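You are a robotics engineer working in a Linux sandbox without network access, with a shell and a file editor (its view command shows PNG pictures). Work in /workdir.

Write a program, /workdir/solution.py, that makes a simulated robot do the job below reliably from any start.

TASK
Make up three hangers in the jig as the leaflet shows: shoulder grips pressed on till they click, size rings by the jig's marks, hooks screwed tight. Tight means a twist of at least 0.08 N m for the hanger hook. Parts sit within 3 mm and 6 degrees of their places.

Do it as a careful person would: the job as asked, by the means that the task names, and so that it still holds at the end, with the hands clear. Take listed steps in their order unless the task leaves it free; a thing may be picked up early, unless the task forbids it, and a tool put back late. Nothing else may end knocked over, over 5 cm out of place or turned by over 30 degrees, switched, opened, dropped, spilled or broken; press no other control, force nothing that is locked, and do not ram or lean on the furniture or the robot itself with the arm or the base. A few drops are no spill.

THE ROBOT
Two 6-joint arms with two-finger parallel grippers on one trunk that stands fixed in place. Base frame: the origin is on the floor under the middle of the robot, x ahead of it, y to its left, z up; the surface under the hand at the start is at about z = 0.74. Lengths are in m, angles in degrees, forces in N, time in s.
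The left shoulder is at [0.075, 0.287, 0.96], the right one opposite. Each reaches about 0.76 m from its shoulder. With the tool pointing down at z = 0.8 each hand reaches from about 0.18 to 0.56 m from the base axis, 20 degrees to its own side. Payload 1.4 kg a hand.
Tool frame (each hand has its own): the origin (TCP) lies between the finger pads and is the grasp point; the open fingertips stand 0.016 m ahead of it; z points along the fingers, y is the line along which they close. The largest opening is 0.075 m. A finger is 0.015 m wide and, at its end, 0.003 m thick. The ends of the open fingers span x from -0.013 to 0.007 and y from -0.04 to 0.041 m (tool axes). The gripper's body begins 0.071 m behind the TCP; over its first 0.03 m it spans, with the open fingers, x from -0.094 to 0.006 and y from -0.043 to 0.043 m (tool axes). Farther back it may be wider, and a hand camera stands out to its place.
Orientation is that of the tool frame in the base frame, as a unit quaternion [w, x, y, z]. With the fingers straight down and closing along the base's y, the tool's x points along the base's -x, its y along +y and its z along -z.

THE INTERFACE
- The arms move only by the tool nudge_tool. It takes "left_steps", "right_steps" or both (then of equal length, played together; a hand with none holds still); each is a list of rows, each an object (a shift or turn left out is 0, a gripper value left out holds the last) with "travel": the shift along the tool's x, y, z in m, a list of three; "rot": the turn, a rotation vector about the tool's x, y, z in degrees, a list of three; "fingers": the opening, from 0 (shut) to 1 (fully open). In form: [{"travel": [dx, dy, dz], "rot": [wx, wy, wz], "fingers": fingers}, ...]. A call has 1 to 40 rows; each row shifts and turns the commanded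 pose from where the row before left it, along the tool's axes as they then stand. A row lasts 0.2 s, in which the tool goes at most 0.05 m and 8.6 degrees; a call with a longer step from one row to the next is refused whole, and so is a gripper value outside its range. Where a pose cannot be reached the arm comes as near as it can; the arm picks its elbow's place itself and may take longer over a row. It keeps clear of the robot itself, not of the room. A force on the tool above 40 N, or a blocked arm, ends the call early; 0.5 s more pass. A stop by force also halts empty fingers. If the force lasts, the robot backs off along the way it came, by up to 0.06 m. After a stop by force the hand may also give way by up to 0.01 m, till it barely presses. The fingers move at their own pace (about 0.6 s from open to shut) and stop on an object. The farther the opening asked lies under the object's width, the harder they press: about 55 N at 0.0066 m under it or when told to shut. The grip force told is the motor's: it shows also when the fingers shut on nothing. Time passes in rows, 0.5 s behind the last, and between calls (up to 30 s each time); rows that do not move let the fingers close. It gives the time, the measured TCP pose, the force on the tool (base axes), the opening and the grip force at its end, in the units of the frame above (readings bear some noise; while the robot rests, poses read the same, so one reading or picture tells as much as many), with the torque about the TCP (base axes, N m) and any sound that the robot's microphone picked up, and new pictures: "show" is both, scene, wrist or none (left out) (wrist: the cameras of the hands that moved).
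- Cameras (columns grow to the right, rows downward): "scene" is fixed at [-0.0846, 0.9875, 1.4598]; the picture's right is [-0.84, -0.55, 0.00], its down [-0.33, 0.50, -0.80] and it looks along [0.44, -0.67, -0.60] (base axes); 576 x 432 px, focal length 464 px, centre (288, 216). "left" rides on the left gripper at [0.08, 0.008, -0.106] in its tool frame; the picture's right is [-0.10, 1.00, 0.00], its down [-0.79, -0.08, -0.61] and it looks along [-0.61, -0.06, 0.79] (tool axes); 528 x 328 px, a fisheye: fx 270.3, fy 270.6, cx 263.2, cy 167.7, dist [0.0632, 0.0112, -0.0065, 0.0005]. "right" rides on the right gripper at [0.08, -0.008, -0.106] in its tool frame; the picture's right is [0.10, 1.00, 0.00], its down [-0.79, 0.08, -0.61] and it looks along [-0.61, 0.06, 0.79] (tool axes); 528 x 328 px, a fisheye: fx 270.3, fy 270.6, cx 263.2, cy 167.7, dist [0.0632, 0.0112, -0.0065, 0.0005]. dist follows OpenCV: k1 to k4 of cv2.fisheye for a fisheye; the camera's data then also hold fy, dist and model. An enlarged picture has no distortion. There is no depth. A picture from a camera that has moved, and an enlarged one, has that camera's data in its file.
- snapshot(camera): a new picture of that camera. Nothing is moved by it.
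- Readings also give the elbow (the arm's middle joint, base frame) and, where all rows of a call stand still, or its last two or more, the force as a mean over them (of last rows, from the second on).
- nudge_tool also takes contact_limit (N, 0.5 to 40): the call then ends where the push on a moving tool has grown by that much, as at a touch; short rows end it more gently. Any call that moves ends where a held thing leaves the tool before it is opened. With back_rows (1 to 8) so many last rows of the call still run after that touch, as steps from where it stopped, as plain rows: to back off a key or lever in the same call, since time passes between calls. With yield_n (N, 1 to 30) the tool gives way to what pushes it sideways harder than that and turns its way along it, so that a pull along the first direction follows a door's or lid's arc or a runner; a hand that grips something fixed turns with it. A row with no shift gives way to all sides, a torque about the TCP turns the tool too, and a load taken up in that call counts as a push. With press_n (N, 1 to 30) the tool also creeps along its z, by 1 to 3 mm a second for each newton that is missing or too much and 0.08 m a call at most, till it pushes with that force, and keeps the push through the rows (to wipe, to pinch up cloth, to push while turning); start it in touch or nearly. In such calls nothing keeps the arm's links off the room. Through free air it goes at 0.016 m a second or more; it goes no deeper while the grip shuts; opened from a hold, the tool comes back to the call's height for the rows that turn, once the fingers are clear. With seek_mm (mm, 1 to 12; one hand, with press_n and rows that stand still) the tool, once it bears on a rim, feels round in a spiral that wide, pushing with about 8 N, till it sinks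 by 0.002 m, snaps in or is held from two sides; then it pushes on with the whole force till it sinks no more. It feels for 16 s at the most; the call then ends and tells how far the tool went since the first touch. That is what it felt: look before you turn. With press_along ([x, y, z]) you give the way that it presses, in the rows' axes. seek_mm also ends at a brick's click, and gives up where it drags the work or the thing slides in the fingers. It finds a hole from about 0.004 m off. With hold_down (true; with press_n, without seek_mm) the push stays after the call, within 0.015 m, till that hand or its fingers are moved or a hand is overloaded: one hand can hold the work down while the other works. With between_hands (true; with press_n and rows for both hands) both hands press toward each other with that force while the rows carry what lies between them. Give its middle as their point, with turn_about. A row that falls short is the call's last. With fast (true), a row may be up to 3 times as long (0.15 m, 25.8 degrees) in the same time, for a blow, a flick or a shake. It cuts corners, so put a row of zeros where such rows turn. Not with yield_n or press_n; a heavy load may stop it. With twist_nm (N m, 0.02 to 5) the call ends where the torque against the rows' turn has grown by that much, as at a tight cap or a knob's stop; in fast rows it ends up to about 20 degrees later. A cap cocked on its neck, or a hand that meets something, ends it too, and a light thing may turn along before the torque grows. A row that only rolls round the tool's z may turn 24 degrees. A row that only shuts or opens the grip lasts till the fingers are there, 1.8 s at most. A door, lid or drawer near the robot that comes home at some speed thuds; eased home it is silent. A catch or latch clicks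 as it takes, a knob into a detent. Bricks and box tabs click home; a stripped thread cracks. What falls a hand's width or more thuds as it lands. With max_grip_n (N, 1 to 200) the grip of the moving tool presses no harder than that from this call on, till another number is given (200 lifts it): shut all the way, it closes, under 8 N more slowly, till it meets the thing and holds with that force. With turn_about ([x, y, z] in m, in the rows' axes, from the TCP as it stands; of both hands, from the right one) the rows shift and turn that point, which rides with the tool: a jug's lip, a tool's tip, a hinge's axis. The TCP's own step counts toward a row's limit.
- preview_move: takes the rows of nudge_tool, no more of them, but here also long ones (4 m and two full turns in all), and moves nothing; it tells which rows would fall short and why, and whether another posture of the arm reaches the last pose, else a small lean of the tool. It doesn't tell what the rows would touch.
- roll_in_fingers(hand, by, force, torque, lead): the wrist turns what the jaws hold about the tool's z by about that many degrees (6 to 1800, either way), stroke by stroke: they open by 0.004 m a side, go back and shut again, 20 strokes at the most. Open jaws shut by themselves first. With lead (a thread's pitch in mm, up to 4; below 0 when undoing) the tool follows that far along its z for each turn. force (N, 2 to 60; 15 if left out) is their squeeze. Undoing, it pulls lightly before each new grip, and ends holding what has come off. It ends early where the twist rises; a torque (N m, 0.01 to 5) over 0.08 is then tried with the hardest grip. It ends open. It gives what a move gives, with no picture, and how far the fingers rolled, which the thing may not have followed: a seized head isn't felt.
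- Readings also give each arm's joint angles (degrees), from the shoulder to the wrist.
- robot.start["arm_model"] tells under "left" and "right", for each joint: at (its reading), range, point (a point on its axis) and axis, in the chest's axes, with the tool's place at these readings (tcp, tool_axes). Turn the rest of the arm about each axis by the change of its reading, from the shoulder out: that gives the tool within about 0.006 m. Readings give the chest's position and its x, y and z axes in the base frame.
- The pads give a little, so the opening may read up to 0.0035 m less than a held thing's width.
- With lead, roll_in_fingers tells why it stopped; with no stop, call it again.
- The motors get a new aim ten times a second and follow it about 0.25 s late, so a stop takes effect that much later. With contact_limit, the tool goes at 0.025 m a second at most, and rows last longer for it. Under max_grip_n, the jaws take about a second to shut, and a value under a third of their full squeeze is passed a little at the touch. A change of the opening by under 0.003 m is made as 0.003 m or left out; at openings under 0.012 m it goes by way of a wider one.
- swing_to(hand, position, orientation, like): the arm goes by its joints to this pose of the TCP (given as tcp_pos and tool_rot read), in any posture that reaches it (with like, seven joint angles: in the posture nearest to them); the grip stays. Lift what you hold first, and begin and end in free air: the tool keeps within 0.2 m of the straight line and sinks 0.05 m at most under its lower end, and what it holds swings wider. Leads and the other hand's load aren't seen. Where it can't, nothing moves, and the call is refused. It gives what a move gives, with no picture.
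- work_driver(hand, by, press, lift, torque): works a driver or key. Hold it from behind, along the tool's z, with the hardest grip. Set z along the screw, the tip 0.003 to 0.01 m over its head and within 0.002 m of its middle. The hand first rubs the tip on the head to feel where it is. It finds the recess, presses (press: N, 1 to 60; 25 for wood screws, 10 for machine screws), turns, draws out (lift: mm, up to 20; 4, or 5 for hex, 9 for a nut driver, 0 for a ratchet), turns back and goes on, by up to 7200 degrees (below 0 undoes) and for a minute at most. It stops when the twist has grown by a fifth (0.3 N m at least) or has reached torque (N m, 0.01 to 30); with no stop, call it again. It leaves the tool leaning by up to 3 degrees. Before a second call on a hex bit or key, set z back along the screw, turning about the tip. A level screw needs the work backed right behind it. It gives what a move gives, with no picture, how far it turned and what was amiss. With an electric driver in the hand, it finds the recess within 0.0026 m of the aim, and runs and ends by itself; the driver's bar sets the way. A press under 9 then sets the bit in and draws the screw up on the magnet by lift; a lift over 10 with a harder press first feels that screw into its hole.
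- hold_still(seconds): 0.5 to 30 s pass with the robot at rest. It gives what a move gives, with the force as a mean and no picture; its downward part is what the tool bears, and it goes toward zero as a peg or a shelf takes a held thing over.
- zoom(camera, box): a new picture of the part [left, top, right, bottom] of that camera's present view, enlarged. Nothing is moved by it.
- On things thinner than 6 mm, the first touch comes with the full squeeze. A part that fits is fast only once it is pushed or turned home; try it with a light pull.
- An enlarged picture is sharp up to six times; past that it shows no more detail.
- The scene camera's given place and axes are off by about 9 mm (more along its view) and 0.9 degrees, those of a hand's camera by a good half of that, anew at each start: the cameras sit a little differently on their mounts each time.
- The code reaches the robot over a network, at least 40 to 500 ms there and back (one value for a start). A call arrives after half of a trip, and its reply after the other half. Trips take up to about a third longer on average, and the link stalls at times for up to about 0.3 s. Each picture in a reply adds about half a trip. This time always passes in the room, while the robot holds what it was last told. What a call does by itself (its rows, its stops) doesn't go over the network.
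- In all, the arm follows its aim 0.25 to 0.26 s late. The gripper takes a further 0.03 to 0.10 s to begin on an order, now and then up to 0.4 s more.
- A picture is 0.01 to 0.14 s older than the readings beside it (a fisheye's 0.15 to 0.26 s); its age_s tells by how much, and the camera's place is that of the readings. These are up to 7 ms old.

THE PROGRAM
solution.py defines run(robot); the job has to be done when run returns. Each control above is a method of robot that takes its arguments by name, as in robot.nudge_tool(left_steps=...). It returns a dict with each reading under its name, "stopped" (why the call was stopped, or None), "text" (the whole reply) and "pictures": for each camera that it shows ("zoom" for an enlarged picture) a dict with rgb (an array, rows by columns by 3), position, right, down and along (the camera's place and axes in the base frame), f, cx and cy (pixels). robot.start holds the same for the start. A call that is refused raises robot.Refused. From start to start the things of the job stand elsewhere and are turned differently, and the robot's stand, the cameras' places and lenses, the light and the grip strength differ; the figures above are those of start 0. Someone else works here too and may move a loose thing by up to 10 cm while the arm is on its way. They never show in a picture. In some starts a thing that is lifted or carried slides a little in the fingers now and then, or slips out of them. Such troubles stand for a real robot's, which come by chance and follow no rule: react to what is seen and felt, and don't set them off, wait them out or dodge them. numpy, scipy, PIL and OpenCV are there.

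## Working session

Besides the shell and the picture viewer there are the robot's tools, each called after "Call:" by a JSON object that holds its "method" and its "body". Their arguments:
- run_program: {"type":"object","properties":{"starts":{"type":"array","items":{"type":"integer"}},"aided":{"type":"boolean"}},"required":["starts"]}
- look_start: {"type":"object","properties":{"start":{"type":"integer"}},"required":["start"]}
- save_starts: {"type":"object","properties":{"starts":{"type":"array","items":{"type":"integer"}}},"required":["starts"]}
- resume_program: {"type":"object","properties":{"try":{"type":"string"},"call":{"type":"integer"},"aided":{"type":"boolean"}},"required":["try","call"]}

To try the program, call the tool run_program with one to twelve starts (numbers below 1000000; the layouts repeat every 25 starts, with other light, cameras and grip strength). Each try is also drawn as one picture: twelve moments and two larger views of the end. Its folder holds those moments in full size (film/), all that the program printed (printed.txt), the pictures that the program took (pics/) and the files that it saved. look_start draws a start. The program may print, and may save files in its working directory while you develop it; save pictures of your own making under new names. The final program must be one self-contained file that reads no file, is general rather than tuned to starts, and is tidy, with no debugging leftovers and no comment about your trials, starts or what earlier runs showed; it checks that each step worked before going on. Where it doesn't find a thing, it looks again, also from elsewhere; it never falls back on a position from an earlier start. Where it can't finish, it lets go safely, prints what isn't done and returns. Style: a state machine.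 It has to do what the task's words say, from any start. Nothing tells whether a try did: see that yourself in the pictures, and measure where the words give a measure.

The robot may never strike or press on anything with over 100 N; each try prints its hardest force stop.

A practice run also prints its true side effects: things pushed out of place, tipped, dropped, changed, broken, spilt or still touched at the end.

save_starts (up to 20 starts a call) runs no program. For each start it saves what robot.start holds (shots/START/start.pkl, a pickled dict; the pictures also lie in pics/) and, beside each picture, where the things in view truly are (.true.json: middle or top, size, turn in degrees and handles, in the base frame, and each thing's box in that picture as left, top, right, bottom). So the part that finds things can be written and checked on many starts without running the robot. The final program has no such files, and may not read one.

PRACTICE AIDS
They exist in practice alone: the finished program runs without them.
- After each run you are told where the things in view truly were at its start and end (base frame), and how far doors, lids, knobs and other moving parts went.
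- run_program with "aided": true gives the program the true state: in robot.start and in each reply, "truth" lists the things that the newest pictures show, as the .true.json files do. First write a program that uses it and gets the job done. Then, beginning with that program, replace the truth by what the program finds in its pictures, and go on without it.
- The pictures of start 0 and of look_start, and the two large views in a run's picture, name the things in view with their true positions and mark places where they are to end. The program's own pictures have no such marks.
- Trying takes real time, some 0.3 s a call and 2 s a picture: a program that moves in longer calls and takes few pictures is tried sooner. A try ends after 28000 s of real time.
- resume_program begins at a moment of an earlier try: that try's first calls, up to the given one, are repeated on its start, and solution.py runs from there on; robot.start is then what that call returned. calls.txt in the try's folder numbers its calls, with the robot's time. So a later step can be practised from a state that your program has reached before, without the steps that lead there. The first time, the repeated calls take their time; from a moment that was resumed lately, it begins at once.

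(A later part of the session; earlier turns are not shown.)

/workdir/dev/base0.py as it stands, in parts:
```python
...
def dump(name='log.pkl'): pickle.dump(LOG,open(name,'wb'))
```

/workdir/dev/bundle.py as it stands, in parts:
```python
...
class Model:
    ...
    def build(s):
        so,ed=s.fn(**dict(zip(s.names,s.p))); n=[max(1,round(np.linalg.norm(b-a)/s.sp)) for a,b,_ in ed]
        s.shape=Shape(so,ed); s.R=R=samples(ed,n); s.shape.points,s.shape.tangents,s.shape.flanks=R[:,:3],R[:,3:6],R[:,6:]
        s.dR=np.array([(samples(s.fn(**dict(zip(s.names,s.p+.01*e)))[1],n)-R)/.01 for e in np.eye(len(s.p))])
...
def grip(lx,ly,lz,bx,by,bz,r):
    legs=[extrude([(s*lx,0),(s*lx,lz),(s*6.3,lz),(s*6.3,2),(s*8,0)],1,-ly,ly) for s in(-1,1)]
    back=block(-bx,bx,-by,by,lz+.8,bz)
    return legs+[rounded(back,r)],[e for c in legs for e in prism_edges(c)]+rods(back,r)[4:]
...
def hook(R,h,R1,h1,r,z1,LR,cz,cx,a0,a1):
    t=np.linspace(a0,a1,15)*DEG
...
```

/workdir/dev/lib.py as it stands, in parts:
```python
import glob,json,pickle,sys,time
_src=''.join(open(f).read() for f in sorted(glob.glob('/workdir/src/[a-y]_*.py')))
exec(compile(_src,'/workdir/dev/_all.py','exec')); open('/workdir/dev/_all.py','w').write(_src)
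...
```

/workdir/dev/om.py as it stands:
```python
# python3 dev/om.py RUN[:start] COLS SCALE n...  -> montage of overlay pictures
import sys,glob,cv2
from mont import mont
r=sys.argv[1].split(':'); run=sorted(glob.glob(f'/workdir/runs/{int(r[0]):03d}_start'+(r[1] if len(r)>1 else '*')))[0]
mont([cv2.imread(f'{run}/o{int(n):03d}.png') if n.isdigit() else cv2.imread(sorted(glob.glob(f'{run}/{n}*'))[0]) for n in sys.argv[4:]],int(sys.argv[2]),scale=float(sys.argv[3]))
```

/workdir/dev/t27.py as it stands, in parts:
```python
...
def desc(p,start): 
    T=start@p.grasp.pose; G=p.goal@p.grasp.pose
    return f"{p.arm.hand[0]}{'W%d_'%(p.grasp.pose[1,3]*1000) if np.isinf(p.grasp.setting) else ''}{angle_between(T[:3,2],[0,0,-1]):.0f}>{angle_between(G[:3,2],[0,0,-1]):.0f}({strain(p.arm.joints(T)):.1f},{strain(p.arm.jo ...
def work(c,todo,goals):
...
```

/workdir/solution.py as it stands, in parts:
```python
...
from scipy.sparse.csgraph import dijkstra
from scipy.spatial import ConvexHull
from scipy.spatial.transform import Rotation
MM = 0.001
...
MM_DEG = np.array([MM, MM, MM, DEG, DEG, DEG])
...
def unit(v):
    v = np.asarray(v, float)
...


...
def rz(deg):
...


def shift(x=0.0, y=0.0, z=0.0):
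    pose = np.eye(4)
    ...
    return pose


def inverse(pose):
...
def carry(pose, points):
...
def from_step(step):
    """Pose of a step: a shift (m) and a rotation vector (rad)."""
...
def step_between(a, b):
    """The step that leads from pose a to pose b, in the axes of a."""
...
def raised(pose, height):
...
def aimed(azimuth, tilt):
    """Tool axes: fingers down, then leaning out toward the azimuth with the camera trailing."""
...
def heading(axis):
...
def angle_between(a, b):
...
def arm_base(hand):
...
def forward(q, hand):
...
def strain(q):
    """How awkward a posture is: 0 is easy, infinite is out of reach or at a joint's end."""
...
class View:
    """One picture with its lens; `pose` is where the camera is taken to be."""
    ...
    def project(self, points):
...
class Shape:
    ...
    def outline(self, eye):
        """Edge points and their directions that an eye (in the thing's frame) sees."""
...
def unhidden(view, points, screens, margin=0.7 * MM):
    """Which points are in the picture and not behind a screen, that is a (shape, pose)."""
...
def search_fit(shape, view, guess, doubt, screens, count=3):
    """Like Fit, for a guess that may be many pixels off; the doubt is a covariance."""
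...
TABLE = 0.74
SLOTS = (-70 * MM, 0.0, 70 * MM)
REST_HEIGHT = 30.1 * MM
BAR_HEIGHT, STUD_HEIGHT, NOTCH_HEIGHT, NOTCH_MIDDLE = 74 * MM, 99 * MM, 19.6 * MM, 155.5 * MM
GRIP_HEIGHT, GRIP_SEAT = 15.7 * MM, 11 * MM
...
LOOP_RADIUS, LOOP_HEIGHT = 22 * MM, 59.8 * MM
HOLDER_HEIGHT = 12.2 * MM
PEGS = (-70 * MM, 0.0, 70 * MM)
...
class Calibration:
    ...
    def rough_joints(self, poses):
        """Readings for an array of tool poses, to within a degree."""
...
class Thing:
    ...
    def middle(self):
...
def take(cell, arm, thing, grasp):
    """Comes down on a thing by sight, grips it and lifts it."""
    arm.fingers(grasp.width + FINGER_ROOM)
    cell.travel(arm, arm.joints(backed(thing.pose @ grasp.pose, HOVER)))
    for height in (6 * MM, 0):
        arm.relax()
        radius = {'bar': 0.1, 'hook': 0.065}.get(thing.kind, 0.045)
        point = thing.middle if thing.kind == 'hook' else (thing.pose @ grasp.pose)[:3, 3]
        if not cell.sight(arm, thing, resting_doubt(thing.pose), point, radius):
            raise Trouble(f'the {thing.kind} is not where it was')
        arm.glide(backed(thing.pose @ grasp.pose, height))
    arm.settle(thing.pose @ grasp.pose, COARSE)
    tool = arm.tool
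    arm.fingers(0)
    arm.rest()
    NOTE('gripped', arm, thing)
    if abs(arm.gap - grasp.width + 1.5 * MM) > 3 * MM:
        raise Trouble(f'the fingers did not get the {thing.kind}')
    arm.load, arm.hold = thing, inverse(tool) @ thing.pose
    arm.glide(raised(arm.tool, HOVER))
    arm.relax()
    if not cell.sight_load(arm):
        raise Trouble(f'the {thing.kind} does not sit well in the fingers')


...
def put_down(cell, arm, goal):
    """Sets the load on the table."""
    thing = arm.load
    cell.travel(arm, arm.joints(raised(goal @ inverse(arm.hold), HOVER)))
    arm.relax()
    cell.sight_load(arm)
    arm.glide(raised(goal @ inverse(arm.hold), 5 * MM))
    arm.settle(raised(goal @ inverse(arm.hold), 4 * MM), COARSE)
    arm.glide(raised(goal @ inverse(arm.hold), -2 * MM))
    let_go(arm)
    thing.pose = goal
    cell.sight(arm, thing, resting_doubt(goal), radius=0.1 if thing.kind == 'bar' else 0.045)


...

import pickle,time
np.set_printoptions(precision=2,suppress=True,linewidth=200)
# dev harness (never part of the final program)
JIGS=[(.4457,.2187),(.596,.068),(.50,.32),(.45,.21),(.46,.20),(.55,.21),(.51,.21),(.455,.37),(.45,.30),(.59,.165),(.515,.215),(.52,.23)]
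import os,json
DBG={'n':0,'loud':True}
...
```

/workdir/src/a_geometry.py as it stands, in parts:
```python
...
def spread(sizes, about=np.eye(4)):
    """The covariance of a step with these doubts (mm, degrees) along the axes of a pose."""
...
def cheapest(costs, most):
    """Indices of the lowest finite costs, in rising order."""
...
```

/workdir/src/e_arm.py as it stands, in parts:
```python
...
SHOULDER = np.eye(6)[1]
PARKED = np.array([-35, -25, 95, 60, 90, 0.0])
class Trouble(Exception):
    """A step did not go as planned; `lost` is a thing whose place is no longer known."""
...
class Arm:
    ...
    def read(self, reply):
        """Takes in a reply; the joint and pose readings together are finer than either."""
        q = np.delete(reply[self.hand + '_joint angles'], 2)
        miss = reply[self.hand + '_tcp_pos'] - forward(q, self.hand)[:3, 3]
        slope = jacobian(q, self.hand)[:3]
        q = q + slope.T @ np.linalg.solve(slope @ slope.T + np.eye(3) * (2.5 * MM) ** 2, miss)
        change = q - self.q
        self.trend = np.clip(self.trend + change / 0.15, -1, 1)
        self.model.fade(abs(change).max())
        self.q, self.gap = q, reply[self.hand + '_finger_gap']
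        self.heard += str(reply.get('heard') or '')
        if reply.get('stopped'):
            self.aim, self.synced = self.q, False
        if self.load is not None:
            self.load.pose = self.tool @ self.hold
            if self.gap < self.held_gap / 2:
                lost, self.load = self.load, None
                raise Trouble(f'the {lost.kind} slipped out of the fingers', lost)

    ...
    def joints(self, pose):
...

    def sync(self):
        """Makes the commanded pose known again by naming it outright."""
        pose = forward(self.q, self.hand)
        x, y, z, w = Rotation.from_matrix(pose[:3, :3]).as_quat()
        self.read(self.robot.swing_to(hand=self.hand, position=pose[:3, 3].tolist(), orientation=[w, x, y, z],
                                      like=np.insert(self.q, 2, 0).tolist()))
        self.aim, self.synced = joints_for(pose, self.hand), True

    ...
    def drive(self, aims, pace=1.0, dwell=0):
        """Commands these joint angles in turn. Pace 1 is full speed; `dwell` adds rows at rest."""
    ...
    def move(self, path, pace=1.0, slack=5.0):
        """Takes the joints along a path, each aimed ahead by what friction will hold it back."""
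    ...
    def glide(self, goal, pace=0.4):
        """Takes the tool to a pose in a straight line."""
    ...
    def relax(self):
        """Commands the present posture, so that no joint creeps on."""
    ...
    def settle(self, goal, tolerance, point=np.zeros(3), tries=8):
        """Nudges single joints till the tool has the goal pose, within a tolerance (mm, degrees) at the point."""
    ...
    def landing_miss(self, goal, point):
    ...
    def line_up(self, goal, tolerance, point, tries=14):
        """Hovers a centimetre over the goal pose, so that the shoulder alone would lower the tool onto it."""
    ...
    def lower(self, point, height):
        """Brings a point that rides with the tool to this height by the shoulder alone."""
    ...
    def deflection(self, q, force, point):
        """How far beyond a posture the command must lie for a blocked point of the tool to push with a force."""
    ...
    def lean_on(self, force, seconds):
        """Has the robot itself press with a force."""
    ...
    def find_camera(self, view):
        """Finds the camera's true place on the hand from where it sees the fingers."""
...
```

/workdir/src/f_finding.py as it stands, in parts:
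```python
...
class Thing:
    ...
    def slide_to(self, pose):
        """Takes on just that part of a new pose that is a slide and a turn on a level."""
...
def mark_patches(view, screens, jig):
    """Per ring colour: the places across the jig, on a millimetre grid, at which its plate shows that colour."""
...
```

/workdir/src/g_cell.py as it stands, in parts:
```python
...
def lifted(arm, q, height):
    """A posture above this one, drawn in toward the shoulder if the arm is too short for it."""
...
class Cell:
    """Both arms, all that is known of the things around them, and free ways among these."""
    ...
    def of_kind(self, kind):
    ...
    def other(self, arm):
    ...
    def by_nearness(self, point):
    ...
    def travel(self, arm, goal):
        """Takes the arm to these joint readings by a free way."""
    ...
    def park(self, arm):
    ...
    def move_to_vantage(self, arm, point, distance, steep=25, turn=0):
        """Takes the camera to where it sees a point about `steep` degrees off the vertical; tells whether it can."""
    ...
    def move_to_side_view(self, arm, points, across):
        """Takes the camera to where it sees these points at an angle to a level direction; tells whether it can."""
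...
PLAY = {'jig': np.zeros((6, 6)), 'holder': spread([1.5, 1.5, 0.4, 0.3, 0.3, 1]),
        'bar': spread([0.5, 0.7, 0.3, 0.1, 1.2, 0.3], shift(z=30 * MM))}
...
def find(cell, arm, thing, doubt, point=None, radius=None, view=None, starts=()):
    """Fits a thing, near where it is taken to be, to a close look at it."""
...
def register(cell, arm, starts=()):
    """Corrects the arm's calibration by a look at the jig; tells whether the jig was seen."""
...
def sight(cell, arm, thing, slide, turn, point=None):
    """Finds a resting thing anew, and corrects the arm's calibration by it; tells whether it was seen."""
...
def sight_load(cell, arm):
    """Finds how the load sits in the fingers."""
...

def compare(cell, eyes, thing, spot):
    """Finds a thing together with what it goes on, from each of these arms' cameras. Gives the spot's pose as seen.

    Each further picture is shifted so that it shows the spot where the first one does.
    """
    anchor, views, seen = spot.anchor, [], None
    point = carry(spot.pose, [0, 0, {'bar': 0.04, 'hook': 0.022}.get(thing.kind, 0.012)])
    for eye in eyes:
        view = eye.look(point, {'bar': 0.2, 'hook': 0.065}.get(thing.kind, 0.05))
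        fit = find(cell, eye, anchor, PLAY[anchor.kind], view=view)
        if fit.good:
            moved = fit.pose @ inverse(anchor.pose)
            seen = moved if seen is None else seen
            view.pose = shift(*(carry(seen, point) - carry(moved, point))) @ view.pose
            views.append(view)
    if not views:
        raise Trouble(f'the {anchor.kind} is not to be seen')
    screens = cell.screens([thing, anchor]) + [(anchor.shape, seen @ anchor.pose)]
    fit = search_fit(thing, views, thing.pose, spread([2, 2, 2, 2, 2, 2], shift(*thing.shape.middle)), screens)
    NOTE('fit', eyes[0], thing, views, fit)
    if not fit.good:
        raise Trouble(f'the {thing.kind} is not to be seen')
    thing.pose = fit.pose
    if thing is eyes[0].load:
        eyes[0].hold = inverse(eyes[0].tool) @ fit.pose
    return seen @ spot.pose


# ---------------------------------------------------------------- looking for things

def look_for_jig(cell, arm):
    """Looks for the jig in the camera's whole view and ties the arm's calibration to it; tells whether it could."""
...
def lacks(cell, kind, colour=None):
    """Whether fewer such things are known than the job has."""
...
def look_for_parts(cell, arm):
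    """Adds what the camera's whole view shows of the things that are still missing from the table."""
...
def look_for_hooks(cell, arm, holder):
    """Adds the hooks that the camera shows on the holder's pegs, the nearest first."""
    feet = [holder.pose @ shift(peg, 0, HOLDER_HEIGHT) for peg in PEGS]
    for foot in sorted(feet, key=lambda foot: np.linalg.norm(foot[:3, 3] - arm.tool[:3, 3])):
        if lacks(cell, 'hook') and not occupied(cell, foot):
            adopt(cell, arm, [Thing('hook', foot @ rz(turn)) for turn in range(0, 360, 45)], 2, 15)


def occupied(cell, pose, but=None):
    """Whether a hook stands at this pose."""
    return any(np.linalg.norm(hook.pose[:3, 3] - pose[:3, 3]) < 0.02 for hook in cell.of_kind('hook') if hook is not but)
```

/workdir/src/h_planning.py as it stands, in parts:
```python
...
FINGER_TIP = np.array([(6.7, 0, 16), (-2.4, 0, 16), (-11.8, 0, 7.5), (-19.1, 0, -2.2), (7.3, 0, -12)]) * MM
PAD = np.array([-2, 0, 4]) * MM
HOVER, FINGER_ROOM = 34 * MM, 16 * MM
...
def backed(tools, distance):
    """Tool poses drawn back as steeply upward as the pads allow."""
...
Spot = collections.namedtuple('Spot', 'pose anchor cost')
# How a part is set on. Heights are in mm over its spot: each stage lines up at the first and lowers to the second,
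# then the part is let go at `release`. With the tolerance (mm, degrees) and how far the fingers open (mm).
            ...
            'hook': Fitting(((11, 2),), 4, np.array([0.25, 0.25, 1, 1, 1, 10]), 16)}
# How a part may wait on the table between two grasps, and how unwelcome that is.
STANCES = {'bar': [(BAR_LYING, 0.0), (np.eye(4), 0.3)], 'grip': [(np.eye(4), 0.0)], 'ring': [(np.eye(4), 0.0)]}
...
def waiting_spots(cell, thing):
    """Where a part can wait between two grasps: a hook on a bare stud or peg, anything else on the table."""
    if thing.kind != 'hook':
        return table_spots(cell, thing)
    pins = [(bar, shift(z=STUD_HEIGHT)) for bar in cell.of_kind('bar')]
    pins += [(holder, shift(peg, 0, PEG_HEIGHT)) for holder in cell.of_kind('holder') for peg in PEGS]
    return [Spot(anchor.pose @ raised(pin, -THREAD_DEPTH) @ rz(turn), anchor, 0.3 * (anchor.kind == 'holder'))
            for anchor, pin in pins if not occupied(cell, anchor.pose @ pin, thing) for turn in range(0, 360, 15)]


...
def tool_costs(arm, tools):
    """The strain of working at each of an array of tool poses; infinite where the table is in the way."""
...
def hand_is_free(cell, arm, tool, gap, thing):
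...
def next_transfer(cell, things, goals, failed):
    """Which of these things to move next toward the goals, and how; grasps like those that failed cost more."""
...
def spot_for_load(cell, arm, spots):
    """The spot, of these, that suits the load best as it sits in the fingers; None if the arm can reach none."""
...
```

```bash
cd /workdir && python3 - <<'E'
p='/workdir/src/g_cell.py'; s=open(p).read()
old=s[s.index("def compare(cell"):s.index("# ---------------------------------------------------------------- looking for things")]
new='''def sight_at_spot(cell, eyes, thing, spot, offset=None, doubt=(2, 2, 2, 2, 2, 2)):
    """Finds a thing together with what it goes on, from each of these arms' cameras. Gives the spot's pose as seen.

    The thing is the first arm's load, or else expected at an offset from the spot.
    Each further picture is shifted so that it shows the spot where the first one does.
    """
    anchor, views, seen = spot.anchor, [], None
    height, radius = {'bar': (0.04, 0.2), 'hook': (0.03, 0.07)}.get(thing.kind, (0.012, 0.05))
    point = carry(spot.pose, [0, 0, height])
    thing.pose = thing.pose if offset is None else spot.pose @ offset
    for eye in eyes:
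        view = eye.look(point, radius)
        fit = find(cell, eye, anchor, PLAY[anchor.kind], view=view)
        if fit.good:
            moved = fit.pose @ inverse(anchor.pose)
            seen = moved if seen is None else seen
            view.pose = shift(*(carry(seen, spot.pose[:3, 3]) - carry(moved, spot.pose[:3, 3]))) @ view.pose
            views.append(view)
    if not views:
        raise Trouble(f'the {anchor.kind} is not to be seen')
    thing.pose = thing.pose if offset is None else seen @ thing.pose
    screens = cell.screens([thing, anchor]) + [(anchor.shape, seen @ anchor.pose)]
    fit = search_fit(thing, views, thing.pose, spread(doubt), screens)
    NOTE('fit', eyes[0], thing, views, fit)
    if not fit.good:
        raise Trouble(f'the {thing.kind} is not to be seen at its spot', None if offset is None else thing)
    thing.pose = fit.pose
    if offset is None:
        eyes[0].hold = inverse(eyes[0].tool) @ fit.pose
    return seen @ spot.pose


'''
s=s.replace(old,new)
old=s[s.index("def occupied("):]
s=s.replace(old,'''def hook_at(cell, pose):
    """The hook that stands on the pin at this pose, or None."""
    return next((hook for hook in cell.of_kind('hook') if np.linalg.norm(hook.pose[:3, 3] - pose[:3, 3]) < 0.018), None)
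''').replace("not occupied(cell, foot)","not hook_at(cell, foot)")
open(p,'w').write(s)

p='/workdir/src/h_planning.py'; s=open(p).read()
s=s.replace("if not occupied(cell, anchor.pose @ pin, thing) for turn","if hook_at(cell, anchor.pose @ pin) in (None, thing) for turn")
old=s[s.index("# How a part is set on."):s.index("# How a part may wait")]
new='''# How a part is set on, in mm over its spot: each stage lines it up at one height, within a tolerance (mm, degrees),
# and lowers it to another. Then the height at which it is let go, and how far the fingers open for that.
Fitting = collections.namedtuple('Fitting', 'stages release room')
FITTINGS = {'bar': Fitting([(21, (1, 1, 1, 0.5, 1, 0.5), 13), (4, (4, 1, 1, 0.5, 2, 1), -2)], 0, 16),
            'grip': Fitting([(8.6, (0.5, 0.5, 1, 1.5, 1.5, 1), 3)], 4.5, 6),
            'ring': Fitting([(25, (0.25, 0.25, 1, 2, 2, 20), 13)], 13, 16),
            'hook': Fitting([(11, (0.25, 0.25, 1, 1, 1, 10), 2)], 4, 16)}
'''
s=s.replace(old,new); open(p,'w').write(s)

p='/workdir/src/e_arm.py'; s=open(p).read()
s=s.replace('''    def sync(self):
        """Makes the commanded pose known again by naming it outright."""
        pose = forward(self.q, self.hand)
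''','''    def sync(self, lift=0.0):
        """Makes the commanded pose known again by naming it outright, with the shoulder lifted by some degrees."""
        pose = forward(self.q - SHOULDER * lift, self.hand)
''')
s=s.replace('''        self.aim, self.synced = self.q, False

    def fingers''','''        self.aim, self.synced = self.q, False

    def fingers''')
open(p,'w').write(s)
E
cat > src/i_handling.py <<'E'


# ---------------------------------------------------------------- taking and putting

def take(cell, arm, thing, grasp):
    """Comes down on a thing by sight, grips it and lifts it."""
    cell.park(cell.other(arm))
    arm.fingers(grasp.width + FINGER_ROOM)
    cell.travel(arm, arm.joints(backed(thing.pose @ grasp.pose, HOVER + 0.02 * (thing.kind == 'hook'))))
    for doubt, height in ((6, 14 * MM), (2, 5 * MM), (1, 0.0)):
        point = thing.middle if thing.kind == 'hook' else (thing.pose @ grasp.pose)[:3, 3]
        if not sight(cell, arm, thing, doubt, doubt, point):
            raise Trouble(f'the {thing.kind} is not where it was', thing)
        arm.glide(backed(thing.pose @ grasp.pose, height))
        arm.relax()
    arm.settle(thing.pose @ grasp.pose, np.ones(6))
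    off_centre = step_between(thing.pose @ grasp.pose, arm.tool)
    arm.fingers(0)
    arm.rest()
    NOTE('gripped', arm, thing, off_centre)
    if abs(arm.gap - grasp.width + 1.3 * MM) > min(3 * MM, grasp.width / 3):
        raise Trouble(f'the fingers did not get the {thing.kind}', thing)
    arm.load, arm.held_gap = thing, arm.gap
    arm.hold = inverse(grasp.pose @ from_step(off_centre * [1, 0, 1, 0, 1, 0]))
    arm.glide(raised(arm.tool, HOVER))
    arm.relax()
    sight_load(cell, arm)


def let_go(arm, room=FINGER_ROOM):
    """Opens the fingers and draws them clear."""
    arm.load = None
    arm.fingers(arm.gap + room)
    arm.glide(backed(arm.tool, HOVER), 0.25)
    arm.relax()


def hover_over(cell, arm, pose):
    """Brings the load to a centimetre over a pose, with a look at jig and load on the way."""
    cell.park(cell.other(arm))
    for height in (28 * MM, 11 * MM):
        cell.travel(arm, arm.joints(raised(pose @ inverse(arm.hold), height)))
        register(cell, arm)
        sight_load(cell, arm)


def put_down(cell, arm, spot):
    """Sets the load on the table."""
    thing = arm.load
    hover_over(cell, arm, spot.pose)
    tool, point = spot.pose @ inverse(arm.hold), carry(arm.hold, thing.shape.middle)
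    arm.line_up(tool, np.array([2, 2, 1, 0.7, 0.7, 2]), point)
    arm.lower(point, carry(tool, point)[2] - 3 * MM)
    landed, thing.pose = thing.pose, spot.pose
    thing.slide_to(landed)
    let_go(arm)
    if not sight(cell, arm, thing, 3, 3, tool[:3, 3]):
        raise Trouble(f'the {thing.kind} did not stay where it was put', thing)


def eyes_on(cell, arm, point):
    """This arm, and the other one too if it can bring its camera to see a point from the side."""
    helper, own_ray = cell.other(arm), point - (arm.tool @ arm.camera)[:3, 3]
    if not cell.move_to_side_view(helper, point + np.array([[0, 0, 2], [0, 0, 8]]) * MM, own_ray):
        return [arm]
    register(cell, helper)
    return [arm, helper]


def height_over(thing, pose):
    """How high (mm) a thing stands over a pose; endless if it is beside it."""
    offset = carry(inverse(pose), thing.pose[:3, 3])
    return offset[2] / MM if np.linalg.norm(offset[:2]) < 3.5 * MM else np.inf


def aim_load(cell, eyes, spot, height, tolerance):
    """Lines the load up by sight, so that lowering brings it to this height over its spot. Gives the spot as seen."""
    arm = eyes[0]
    for attempt in range(4):
        home = sight_at_spot(cell, eyes, arm.load, spot)
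        goal, point = raised(home, height) @ inverse(arm.hold), arm.hold[:3, 3]
        NOTE('miss', arm, goal, point)
        if attempt == 3 or (attempt and (abs(arm.landing_miss(goal, point)) < 1.5 * tolerance).all()):
            return home
        arm.line_up(goal, tolerance, point)


def lower_in(cell, eyes, spot):
    """Lowers the load into its spot and tells whether it went in; if not, it is lifted out again."""
    arm, (stages, release, _) = eyes[0], FITTINGS[eyes[0].load.kind]
    for touch, tolerance, depth in stages:
        home = aim_load(cell, eyes, spot, touch * MM, np.array(tolerance))
        arm.lower(arm.hold[:3, 3], home[2, 3] + depth * MM)
    for next_height in (depth - 2, stages[0][0] + 10):
        home = sight_at_spot(cell, eyes, arm.load, spot)
        NOTE('depth', arm.load, home)
        if height_over(arm.load, home) < (touch + release) / 2:
            return True
        arm.lower(arm.hold[:3, 3], home[2, 3] + next_height * MM)
    return False


def set_on(cell, arm, spot):
    """Sets the load on the thing that takes it, watched from two sides, and lets go."""
    thing = arm.load
    stages, release, room = FITTINGS[thing.kind]
    entry = raised(spot.pose, stages[0][0] * MM)
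    hover_over(cell, arm, entry)
    eyes = eyes_on(cell, arm, entry[:3, 3] + [0, 0, 0.03 * (thing.kind == 'bar')])
    if not any(lower_in(cell, eyes, spot) for _ in range(3)):
        raise Trouble(f'the {thing.kind} does not go on')
    rest = rz(heading(spot.pose[:3, :3].T @ thing.pose[:3, 0])) @ shift(z=release * MM * (thing.kind != 'ring'))
    let_go(arm, room * MM)
    home = sight_at_spot(cell, eyes, thing, spot, rest, (1, 1, 3, 2, 2, 2))
    NOTE('depth', thing, home)
    if height_over(thing, home) > rest[2, 3] / MM + 3:
        raise Trouble(f'the {thing.kind} did not stay in its spot')


# ---------------------------------------------------------------- pressing a grip on

CLICK_FORCE, MOST_DEFLECTION = 16.0, 8.2


def pressing_pose(top, azimuth, tilt, lean):
    """The tool pose, its lowest fingertip point and the force per newton downward that press on a grip's top."""
    tool, outward = aimed(azimuth, tilt), rz(azimuth)[:3, 0]
    tip = FINGER_TIP[carry(tool, FINGER_TIP)[:, 2].argmin()]
    return shift(*(top - outward * lean * 6 * MM - carry(tool, tip))) @ tool, tip, outward * lean - [0, 0, 1]


def plan_pressing(cell, grip, top):
    """The arm, and the arguments of `pressing_pose`, with which the soft joints give least."""
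    choices, costs = [], []
    for arm, turn, tilt, lean in itertools.product(cell.arms, range(-60, 61, 20), range(-10, 61, 10), (0, 0.15, 0.3, 0.45)):
        way = heading(top - arm_base(arm.hand)) + turn, tilt, lean
        tool, tip, force = pressing_pose(top, *way)
        cost = tool_costs(arm, tool) + (lean / 0.5) ** 2 + (tilt / 60) ** 2 + 0.3 * arm.parked
        if np.isfinite(cost):
            choices.append((arm, way, tool))
            costs.append(cost + (abs(arm.deflection(arm.joints(tool), force * CLICK_FORCE, tip)).max() / 7) ** 4)
    for arm, way, tool in [choices[k] for k in cheapest(np.array(costs) * cell.random.uniform(1, 1.1, len(costs)), 100)]:
        if hand_is_free(cell, arm, tool, 0.0, grip):
            return arm, way
    raise Trouble('no arm can press on the grip')


def press_home(cell, grip, spot):
    """Presses a grip that stands in its notch with the shut fingertips, harder and harder till it clicks."""
    top, standing = np.array([0, 0, GRIP_HEIGHT]), shift(z=FITTINGS['grip'].release * MM)
    arm, way = plan_pressing(cell, grip, carry(spot.pose @ standing, top))
    cell.park(cell.other(arm))
    arm.fingers(0)
    cell.travel(arm, arm.joints(raised(pressing_pose(carry(spot.pose @ standing, top), *way)[0], 25 * MM)))
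    register(cell, arm)
    home = sight_at_spot(cell, [arm], grip, spot, standing, (1, 1, 2, 2, 2, 2))
    tool, tip, force = pressing_pose(carry(grip.pose, top), *way)
    arm.glide(raised(tool, 11 * MM))
    arm.line_up(tool, np.array([0.7, 1, 1, 3, 3, 3]), tip)
    arm.heard = ''
    arm.lower(tip, carry(tool, tip)[2] - 4 * MM)
    for newtons in range(4, 32, 3):
        push = arm.deflection(arm.q, force * newtons, tip)
        if arm.heard or abs(push).max() > MOST_DEFLECTION:
            break
        arm.drive([arm.q + push], 0.5, dwell=2)
        NOTE('press', arm, newtons, push, carry(inverse(home) @ arm.tool, tip))
    arm.relax()
    for _ in range(3):
        if not arm.heard:
            arm.lean_on(force * 22, 5)
            NOTE('press', arm, 0, push, carry(inverse(home) @ arm.tool, tip))
    if not arm.synced:
        arm.sync(1.5)
    arm.glide(raised(arm.tool, HOVER))
    arm.relax()
    eyes = [arm] if arm.heard else eyes_on(cell, arm, carry(spot.pose, top))
    home = sight_at_spot(cell, eyes, grip, spot, shift(z=MM), (1, 1, 2, 2, 2, 2))
    NOTE('depth', grip, home)
    if height_over(grip, home) > (3.5 if arm.heard else 1.8):
        raise Trouble('the grip did not click home')


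# ---------------------------------------------------------------- screwing a hook on

STROKE, SHORTEST_STROKE, MOST_STROKES = 180, 15, 16


def screwing_pose(apex, ahead, turn):
    """The tool pose with this way of the fingers that pinches the top of a loop which has this heading."""
    closing, pose = unit(np.cross(ahead, rz(turn)[:3, 0])), shift(*apex)
    pose[:3, :3] = np.c_[np.cross(closing, ahead), closing, ahead]
    return pose @ shift(*-PAD)


def plan_screwing(cell, hook, apex):
    """The arm, the most upright way of its fingers, and the heading at which its strokes end."""
    choices, costs = [], []
    for arm, turn, tilt, end in itertools.product(cell.arms, range(-40, 41, 20), range(0, 66, 5), (70, 80, 90)):
        azimuth = heading(apex - arm_base(arm.hand)) + turn
        ahead, turns = aimed(azimuth, tilt)[:3, 2], azimuth + end + np.linspace(0, STROKE + SHORTEST_STROKE, 9)
        tools = np.array([screwing_pose(apex, ahead, turn) for turn in turns])
        choices.append((arm, ahead, turns[0], tools))
        costs.append(strain(arm.model.rough_joints(tools)).max() + (tilt / 35) ** 2)
    for arm, ahead, end, tools in [choices[k] for k in cheapest(np.array(costs), 60)]:
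        if all(hand_is_free(cell, arm, tool, 24 * MM, hook) for tool in tools):
            return arm, ahead, end
    raise Trouble('no arm can turn the hook')


def screw_tight(cell, hook, spot):
    """Turns a hook that stands on its stud by half turns, till its resistance forces the pinching fingers apart."""
    axis = shift(*spot.pose[:3, 3])
    spot, top = spot._replace(pose=axis), np.array([0, 0, LOOP_HEIGHT + LOOP_RADIUS])
    offset = shift(z=np.clip(hook.pose[2, 3] - axis[2, 3], 0, 4 * MM)) @ rz(heading(hook.pose[:3, 0]))
    arm, ahead, end = plan_screwing(cell, hook, carry(axis @ offset, top))
    back = ahead * (0.025 + LOOP_RADIUS * (1 + ahead[2]))

    def arc(point, first, last):
        return [arm.joints(screwing_pose(point, ahead, turn)) for turn in np.linspace(first, last, 2 + int(abs(last - first) / 10))]

    cell.park(cell.other(arm))
    arm.fingers(24 * MM)
    at, tight = end + STROKE / 2, False
    cell.travel(arm, arm.joints(screwing_pose(carry(axis @ offset, top) - back, ahead, at)))
    for _ in range(MOST_STROKES):
        register(cell, arm)
        home = sight_at_spot(cell, [arm], hook, spot, offset, (0.7, 0.7, 1.5, 1, 1, 15))
        NOTE('depth', hook, home)
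        height, turn = height_over(hook, home), heading(hook.pose[:3, 0])
        if height > 8:
            raise Trouble('the hook is off its stud')
        if tight and height < 1.5:
            return
        offset = shift(z=np.clip(height, 0, 4) * MM) @ rz(turn)
        apex, start = carry(axis @ offset, top) - [0, 0, MM], end + SHORTEST_STROKE + (turn - end - SHORTEST_STROKE) % STROKE
        arm.move(arc(apex - back, at, start))
        arm.glide(screwing_pose(apex, ahead, start))
        arm.settle(screwing_pose(apex, ahead, start), np.array([1, 1, 1.5, 2, 2, 2]), PAD, 5)
        arm.fingers(0, 14 / -ahead[2])
        arm.rest()
        for first, at in itertools.pairwise(np.linspace(start, end, 2 + int((start - end) / 24))):
            arm.move(arc(apex, first, at)[1:], 0.8, slack=9)
            NOTE('turned', arm, at - end)
            tight = arm.gap > 8 * MM
            if tight:
                break
        arm.relax()
        offset = offset @ rz(at - start + 15 * tight)
        arm.fingers(24 * MM)
        arm.glide(screwing_pose(apex - back, ahead, at))
        arm.move(arc(apex - back, at, end + STROKE / 2))
        arm.relax()
        at = end + STROKE / 2
    raise Trouble('the hook does not get tight')
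E
cat > src/j_job.py <<'E'


# ---------------------------------------------------------------- the job

State = enum.Enum('State', 'WAKE LOCATE SURVEY READ_MARKS CHOOSE PICK DELIVER FASTEN INSPECT RECOVER GIVE_UP FINISH DONE')
# Per kind, in the leaflet's order: the height of its place over the bar's feet, its turns, and its places along a bar.
SEATS = {'bar': (0.0, (0, 180), [0.0]),
         'grip': (GRIP_SEAT, (0, 180), [NOTCH_MIDDLE, -NOTCH_MIDDLE]),
         'ring': (BAR_HEIGHT, range(0, 360, 20), [0.0]),
         'hook': (STUD_HEIGHT - THREAD_DEPTH, range(0, 360, 15), [0.0])}
JIG_LOOKOUTS = [(0.52, 0.2), (0.52, -0.1), (0.52, 0.45), (0.65, 0.2), (0.4, 0.2)]
OVERVIEWS = [(-0.05, -0.38), (-0.14, -0.12), (-0.05, 0.38), (-0.15, 0.1), (0.08, -0.3), (-0.15, -0.5), (-0.15, 0.3),
             (0.08, 0.5), (0.08, -0.52), (0.08, 0.28), (-0.15, 0.55), (0.1, 0.0)]
MOST_SETBACKS = 10


class Place:
    """Where one part of a hanger is to end, and how far that has got."""

    def __init__(self, kind, slot, along):
        self.kind, self.slot, self.along, self.thing, self.done = kind, slot, along, None, False

    def __str__(self):
        side = f'{"left" if self.along > 0 else "right"} ' if self.along else ''
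        return f'the {side}{self.kind} of the {("near", "middle", "far")[self.slot]} hanger'


class Job:
    """The state machine: each state is a method that does its work and returns the next state."""

    def __init__(self, robot):
        self.cell, self.marks, self.tied = Cell(robot), None, []
        self.places = [Place(kind, slot, along) for kind in SEATS for slot in (2, 1, 0) for along in SEATS[kind][2]]
        self.transfer, self.failed, self.setbacks, self.last_seen = None, [], 0, []

    def work(self, state):
        while state is not State.DONE:
            NOTE('state', self, state)
            try:
                state = getattr(self, state.name.lower())()
            except (Trouble, self.cell.robot.Refused) as trouble:
                state = self.after_trouble(state, trouble)

    def after_trouble(self, state, trouble):
        print(f'{state.name}: {trouble}')
        self.setbacks += 1
        self.failed += [self.transfer] * (state in (State.PICK, State.DELIVER))
        self.forget(getattr(trouble, 'lost', None))
        if state in (State.GIVE_UP, State.FINISH):
            return State.FINISH if state is State.GIVE_UP else State.DONE
        return State.RECOVER if self.setbacks < MOST_SETBACKS else State.GIVE_UP

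    def forget(self, lost):
        """Drops a thing from what is known; a hook missing from the holder puts all of the holder in doubt."""
        if lost is None:
            return
        gone = [lost]
        for holder in self.cell.of_kind('holder'):
            hooks = [hook_at(self.cell, holder.pose @ shift(peg, 0, HOLDER_HEIGHT)) for peg in PEGS]
            gone += [holder, *hooks] * (lost in hooks)
        self.cell.things = [thing for thing in self.cell.things if thing not in gone]
        self.last_seen = [lost.middle[:2]]
        for place in self.places:
            if place.thing is lost:
                place.thing, place.done = None, False

    @property
    def place(self):
        """The place that is being worked on."""
        return next((place for place in self.places if not place.done), None)

    def spots(self, place):
        height, turns, _ = SEATS[place.kind]
        pose = self.cell.jig.pose @ shift(SLOTS[place.slot], place.along, REST_HEIGHT + height)
        bar = next(other.thing for other in self.places if other.slot == place.slot)
        return [Spot(pose @ rz(turn), self.cell.jig if place.kind == 'bar' else bar, 0.0) for turn in turns]

    def missing(self):
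        return [kind for kind in ('holder', *SEATS) if lacks(self.cell, kind)]

    def wake(self):
        """Finds each camera's place on its hand, and takes the arms out of the way."""
        for arm in self.cell.arms:
            arm.sync()
            found = arm.find_camera(arm.lens)
            arm.move([PARKED])
            arm.relax()
            if not (found or arm.find_camera(arm.look())):
                print(f'the {arm.hand} camera does not show its fingers well')
        return State.CHOOSE

    def locate(self):
        """Finds the jig with each arm's camera."""
        cell = self.cell
        for arm in [arm for arm in cell.arms if arm not in self.tied]:
            points = ([cell.jig.middle[:2]] if cell.jig else []) + JIG_LOOKOUTS
            if not any(cell.move_to_vantage(arm, np.r_[point, TABLE], 0.44, 30) and look_for_jig(cell, arm)
                       for point in points):
                raise Trouble(f'the {arm.hand} camera does not find the jig')
            self.tied.append(arm)
        return State.CHOOSE

    def survey(self):
        """Looks over the table from one place after another, till all parts are known."""
        cell = self.cell
        for point in self.last_seen + [cell.jig.middle[:2] + offset for offset in OVERVIEWS]:
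            point = np.r_[point + cell.random.normal(0, 0.01 * self.setbacks, 2), TABLE]
            if set(self.missing()) <= {'hook'}:
                break
            arm = next((arm for arm in cell.by_nearness(point) if cell.move_to_vantage(arm, point, 0.34, 15)), None)
            if arm:
                register(cell, arm)
                look_for_parts(cell, arm)
        for holder, turn in itertools.product(cell.of_kind('holder'), (0, 45, -45)):
            for arm in cell.by_nearness(holder.middle):
                if lacks(cell, 'hook') and cell.move_to_vantage(arm, holder.middle + [0, 0, 0.04], 0.26, 50, turn):
                    sight(cell, arm, holder, 3, 3)
                    look_for_hooks(cell, arm, holder)
        if self.missing():
            raise Trouble(f'not all are found: {", ".join(self.missing())}')
        return State.CHOOSE

    def read_marks(self):
        """Reads which colour the jig marks for each slot; the close looks also tie both arms to the jig."""
        cell, patches = self.cell, collections.defaultdict(list)
        for arm, look in itertools.product(cell.arms, ((0.3, 55, 25), (0.27, 20, -25), (0.25, 65, -15))):
            if cell.move_to_vantage(arm, cell.jig.middle, *look) and register(cell, arm):
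                for colour, places in mark_patches(arm.look(cell.jig.middle, 0.13), cell.screens(), cell.jig).items():
                    patches[colour] += places.tolist()
        NOTE('marks', patches)
        across = {colour: np.median(places) for colour, places in patches.items() if len(places) > 100}
        if len(across) < len(SLOTS) or np.diff(sorted(across.values())).min() < 0.04:
            raise Trouble('the marks of the jig are not clear')
        self.marks = sorted(across, key=across.get)
        return State.CHOOSE

    def choose(self):
        """Decides what comes next, by what is known and what is done."""
        cell, place = self.cell, self.place
        if len(self.tied) < len(cell.arms):
            return State.LOCATE
        if any(arm.load for arm in cell.arms):
            return State.DELIVER
        if self.missing():
            return State.SURVEY
        if self.marks is None:
            return State.READ_MARKS
        if place is None:
            return State.INSPECT
        place.thing = place.thing or (hook_at(cell, self.spots(place)[0].pose) if place.kind == 'hook' else None)
        if place.thing:
            return State.FASTEN
        loose = [thing for thing in cell.of_kind(place.kind) if all(other.thing is not thing for other in self.places)
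                 and (place.kind != 'ring' or thing.colour == self.marks[place.slot])]
        self.transfer = next_transfer(cell, loose, self.spots(place), self.failed)
        return State.PICK

    def pick(self):
        take(self.cell, self.transfer.arm, self.transfer.thing, self.transfer.grasp)
        return State.DELIVER

    def deliver(self):
        """Brings the load to its place, or to where it waits for another grasp."""
        cell, (thing, arm, _, stop, final) = self.cell, self.transfer
        hopeless = sum(old is self.transfer for old in self.failed) >= 2
        spot = None if hopeless else spot_for_load(cell, arm, self.spots(self.place) if final else [stop])
        if spot and final:
            set_on(cell, arm, spot)
            self.place.thing = thing
            return State.FASTEN
        self.lay_down(arm, spot)
        self.setbacks += 1
        return State.CHOOSE if self.setbacks < MOST_SETBACKS else State.GIVE_UP

    def lay_down(self, arm, spot=None):
        spot = spot or spot_for_load(self.cell, arm, waiting_spots(self.cell, arm.load))
        if spot is None:
            raise Trouble(f'there is no spot for the {arm.load.kind}')
        (set_on if spot.anchor else put_down)(self.cell, arm, spot)

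    def fasten(self):
        """Presses a grip home or screws a hook tight; bars and rings are done once they sit."""
        place = self.place
        spot = min(self.spots(place), key=lambda spot: angle_between(spot.pose[:3, 0], place.thing.pose[:3, 0]))
        if place.kind == 'hook':
            screw_tight(self.cell, place.thing, spot)
        else:
            if place.kind == 'grip':
                press_home(self.cell, place.thing, spot)
            place.thing.pose = spot.pose
        place.done, self.setbacks = True, 0
        return State.CHOOSE

    def inspect(self):
        return State.FINISH

    def recover(self):
        """Gets the hands out of touch, whatever they were doing."""
        for arm in self.cell.arms:
            arm.rest()
            if not arm.synced:
                arm.sync()
            if not arm.parked:
                if not arm.load:
                    arm.fingers(arm.gap + 10 * MM)
                arm.move([lifted(arm, arm.q, HOVER)], 0.3)
                arm.relax()
        return State.CHOOSE

    def give_up(self):
        """Lets go safely of what the hands hold."""
        self.recover()
        for arm in self.cell.arms:
            if arm.load:
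                self.lay_down(arm)
        return State.FINISH

    def finish(self):
        """Tells what is not done, and takes the hands away."""
        for place in self.places:
            if not place.done:
                print(f'not done: {place}')
        for arm in self.cell.arms:
            self.cell.park(arm)
        return State.DONE
E
cat > src/z_run.py <<'E'


def run(robot):
    Job(robot).work(State.WAKE)
E
cat > build.py <<'E'
import glob,sys,re
src=''.join(open(f).read() for f in sorted(glob.glob('/workdir/src/[a-y]_*.py')))
if len(sys.argv)>1:
    opts=[a for a in sys.argv[1:] if '=' in a]
    src+='\n\nimport pickle,time\nnp.set_printoptions(precision=2,suppress=True,linewidth=200)\n'+''.join(open(a).read() for a in sys.argv[1:] if '=' not in a)+'\n'+'\n'.join(opts)+'\n'
else:
    src=re.sub(r'^ *NOTE\(.*\n','',src,flags=re.M)+open('/workdir/src/z_run.py').read()
compile(src,'solution.py','exec'); open('/workdir/solution.py','w').write(src)
E
cp dev/h.py dev/h_old.py
cat > dev/h.py <<'E'
# dev harness (never part of the final program)
import os,json,io,glob,traceback
DBG={'n':0,'log':None,'t0':time.process_time(),'truth':None}
STOP=None; RESUME=None
def log(*a):
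    if DBG['log'] is None: DBG['log']=open('log.txt','a')
    print(*a,file=DBG['log'],flush=True)
def fmt(v,d=1): return ' '.join(f'{x:.{d}f}' for x in v)
def off(a,b): return fmt(step_between(a,b)/MM_DEG)
def tilt_of(T): return f'{angle_between(T[:3,2],[0,0,-1]):.0f}'
class Stop(BaseException): pass
def NOTE(tag,*a):
    if tag=='call':
        arm,r=a
        if r.get('heard'): log('  HEARD',r['heard'],'call',arm.robot.n)
        if r['stopped']: log('  STOPPED',r['stopped'],'call',arm.robot.n,'|',r['text'][:200])
    elif tag=='fit':
        arm,thing,views,fit=a; ns=[]
        for view in views:
            DBG['n']+=1; n=DBG['n']; ns.append(n)
            im=view.rgb[:,:,::-1].copy()
            P=carry(fit.pose,thing.shape.outline(carry(inverse(fit.pose),view.pose[:3,3]))[0]); P=P[unhidden(view,P,())]
            uv=np.round(view.project(P)).astype(int); im[uv[:,1],uv[:,0]]=(0,255,0) if fit.good else (0,0,255)
            cv2.putText(im,f'{n} {thing.kind} {fit.support:.2f} {fit.share:.2f}',(4,16),0,.55,(0,255,255),2); cv2.imwrite(f'o{n:03d}.jpg',im,[1,92])
        d=step_between(thing.pose,fit.pose); d=np.r_[thing.pose[:3,:3]@d[:3],thing.pose[:3,:3]@d[3:]]/MM_DEG
        log(f'  o{",".join(map(str,ns))} c{arm.robot.n} {arm.hand[0]} {thing.kind}{"*" if thing is arm.load else ""} {fit.support:.2f}/{fit.count}/{fit.share:.2f}/{fit.surprise:.0f}{"" if fit.good else " BAD"} | {fmt(d)}')
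    elif tag=='state':
        job,state=a; robot=job.cell.robot; extra=''
        if state is State.PICK:
            t=job.transfer; extra=f'{t.thing.kind} at {fmt(t.thing.pose[:2,3],3)} {t.arm.hand} w{t.grasp.width/MM:.0f} {"final" if t.final else "relay"} tilt {tilt_of(t.thing.pose@t.grasp.pose)}>{tilt_of(t.spot.pose@t.grasp.pose)}'
        log(f'{state.name} call {robot.n} cpu {time.process_time()-DBG["t0"]:.0f} [{job.place}] {extra}')
        if state in(State.CHOOSE,State.FASTEN,State.DELIVER): save(job,state,f'ck{robot.n}.pkl')
        if STOP and eval(STOP): raise Stop
    elif tag=='gripped': log('  gap',round(a[0].gap/MM,1),'off',fmt(a[2]/MM_DEG),'q',fmt(a[0].q,0))
    elif tag=='miss': log('  miss',fmt(a[0].landing_miss(a[1],a[2]),2),'q',fmt(a[0].q,0))
    elif tag=='lined': log('  lined',a[0],fmt(a[1],2))
    elif tag=='depth': log('  depth',off(a[1],a[0].pose))
    elif tag=='press': log('  press',a[1],f'{abs(a[2]).max():.1f}',fmt(a[3]/MM),a[0].heard)
    elif tag=='turned': log(f'  turned {a[1]:.0f} gap {a[0].gap/MM:.1f} lag',fmt(a[0].aim-a[0].q))
    elif tag=='marks': log('  marks',{c:(len(p),round(np.median(p)/MM) if p else None) for c,p in a[0].items()})
    else: log(' ',tag,*a)
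def shared(robot): return {'robot':robot,**{k:v.shape for k,v in KINDS.items()},**{k:v for k,v in globals().items() if isinstance(v,type) and k[0].isupper() and k not in('Rotation','ConvexHull')}}
def save(job,state,name):
    ids={id(v):k for k,v in shared(job.cell.robot).items()}
    class P(pickle.Pickler):
        def persistent_id(s,o):
            if id(o) in ids: return ids[id(o)]
            if isinstance(o,View): return 'lens:'+[a.hand for a in job.cell.arms if a.lens is o][0]
        def reducer_override(s,o):
            if isinstance(o,(Transfer,Grasp,Spot)): return type(o),tuple(o)
            return NotImplemented
    with open(name,'wb') as f: P(f).dump((job,state.name,job.cell.robot.n))
    if not os.path.exists('lens.pkl'): pickle.dump({a.hand:vars(a.lens) for a in job.cell.arms},open('lens.pkl','wb'))
def load(robot,path):
    sh=shared(robot); lenses=pickle.load(open(os.path.dirname(path)+'/lens.pkl','rb'))
    class U(pickle.Unpickler):
        def persistent_load(s,k):
            if k.startswith('lens:'): v=View.__new__(View); vars(v).update(lenses[k[5:]]); return v
            return sh[k]
    return U(open(path,'rb')).load()
class Counting:
    def __init__(s,robot,n=0): s.r,s.n,s.start,s.Refused=robot,n,robot.start,robot.Refused
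    def __getattr__(s,name):
        def call(**k): out=getattr(s.r,name)(**k); s.n+=1; return out
        return call
_print=print
def print(*a,**k):
    _print(*a,**k)
    if 'file' not in k: log('!!',*a)
def run(robot):
    robot=Counting(robot)
    if robot.start['clock']>1:
        job,name,robot.n=load(robot,RESUME); state=State[name]
    else: job,state=Job(robot),State.WAKE
    try: job.work(state)
    except Stop: pass
    except Exception: print(traceback.format_exc()[-900:])
    pickle.dump([(t.kind,t.colour,t.pose) for t in [job.cell.jig]+job.cell.things if t],open('things.pkl','wb'))
    print('calls',robot.n,'cpu',round(time.process_time()-DBG['t0']),'done',sum(p.done for p in job.places))
E
sed -i "s/o{int(n):03d}.png/o{int(n):03d}.jpg/" dev/om.py
python3 build.py dev/h.py "STOP='state is State.PICK'" && python3 -c "
import time;t=time.time();exec(open('solution.py').read());_print(time.time()-t)"; python3 --version
```

```text
1.016566276550293
Python 3.13.15
```

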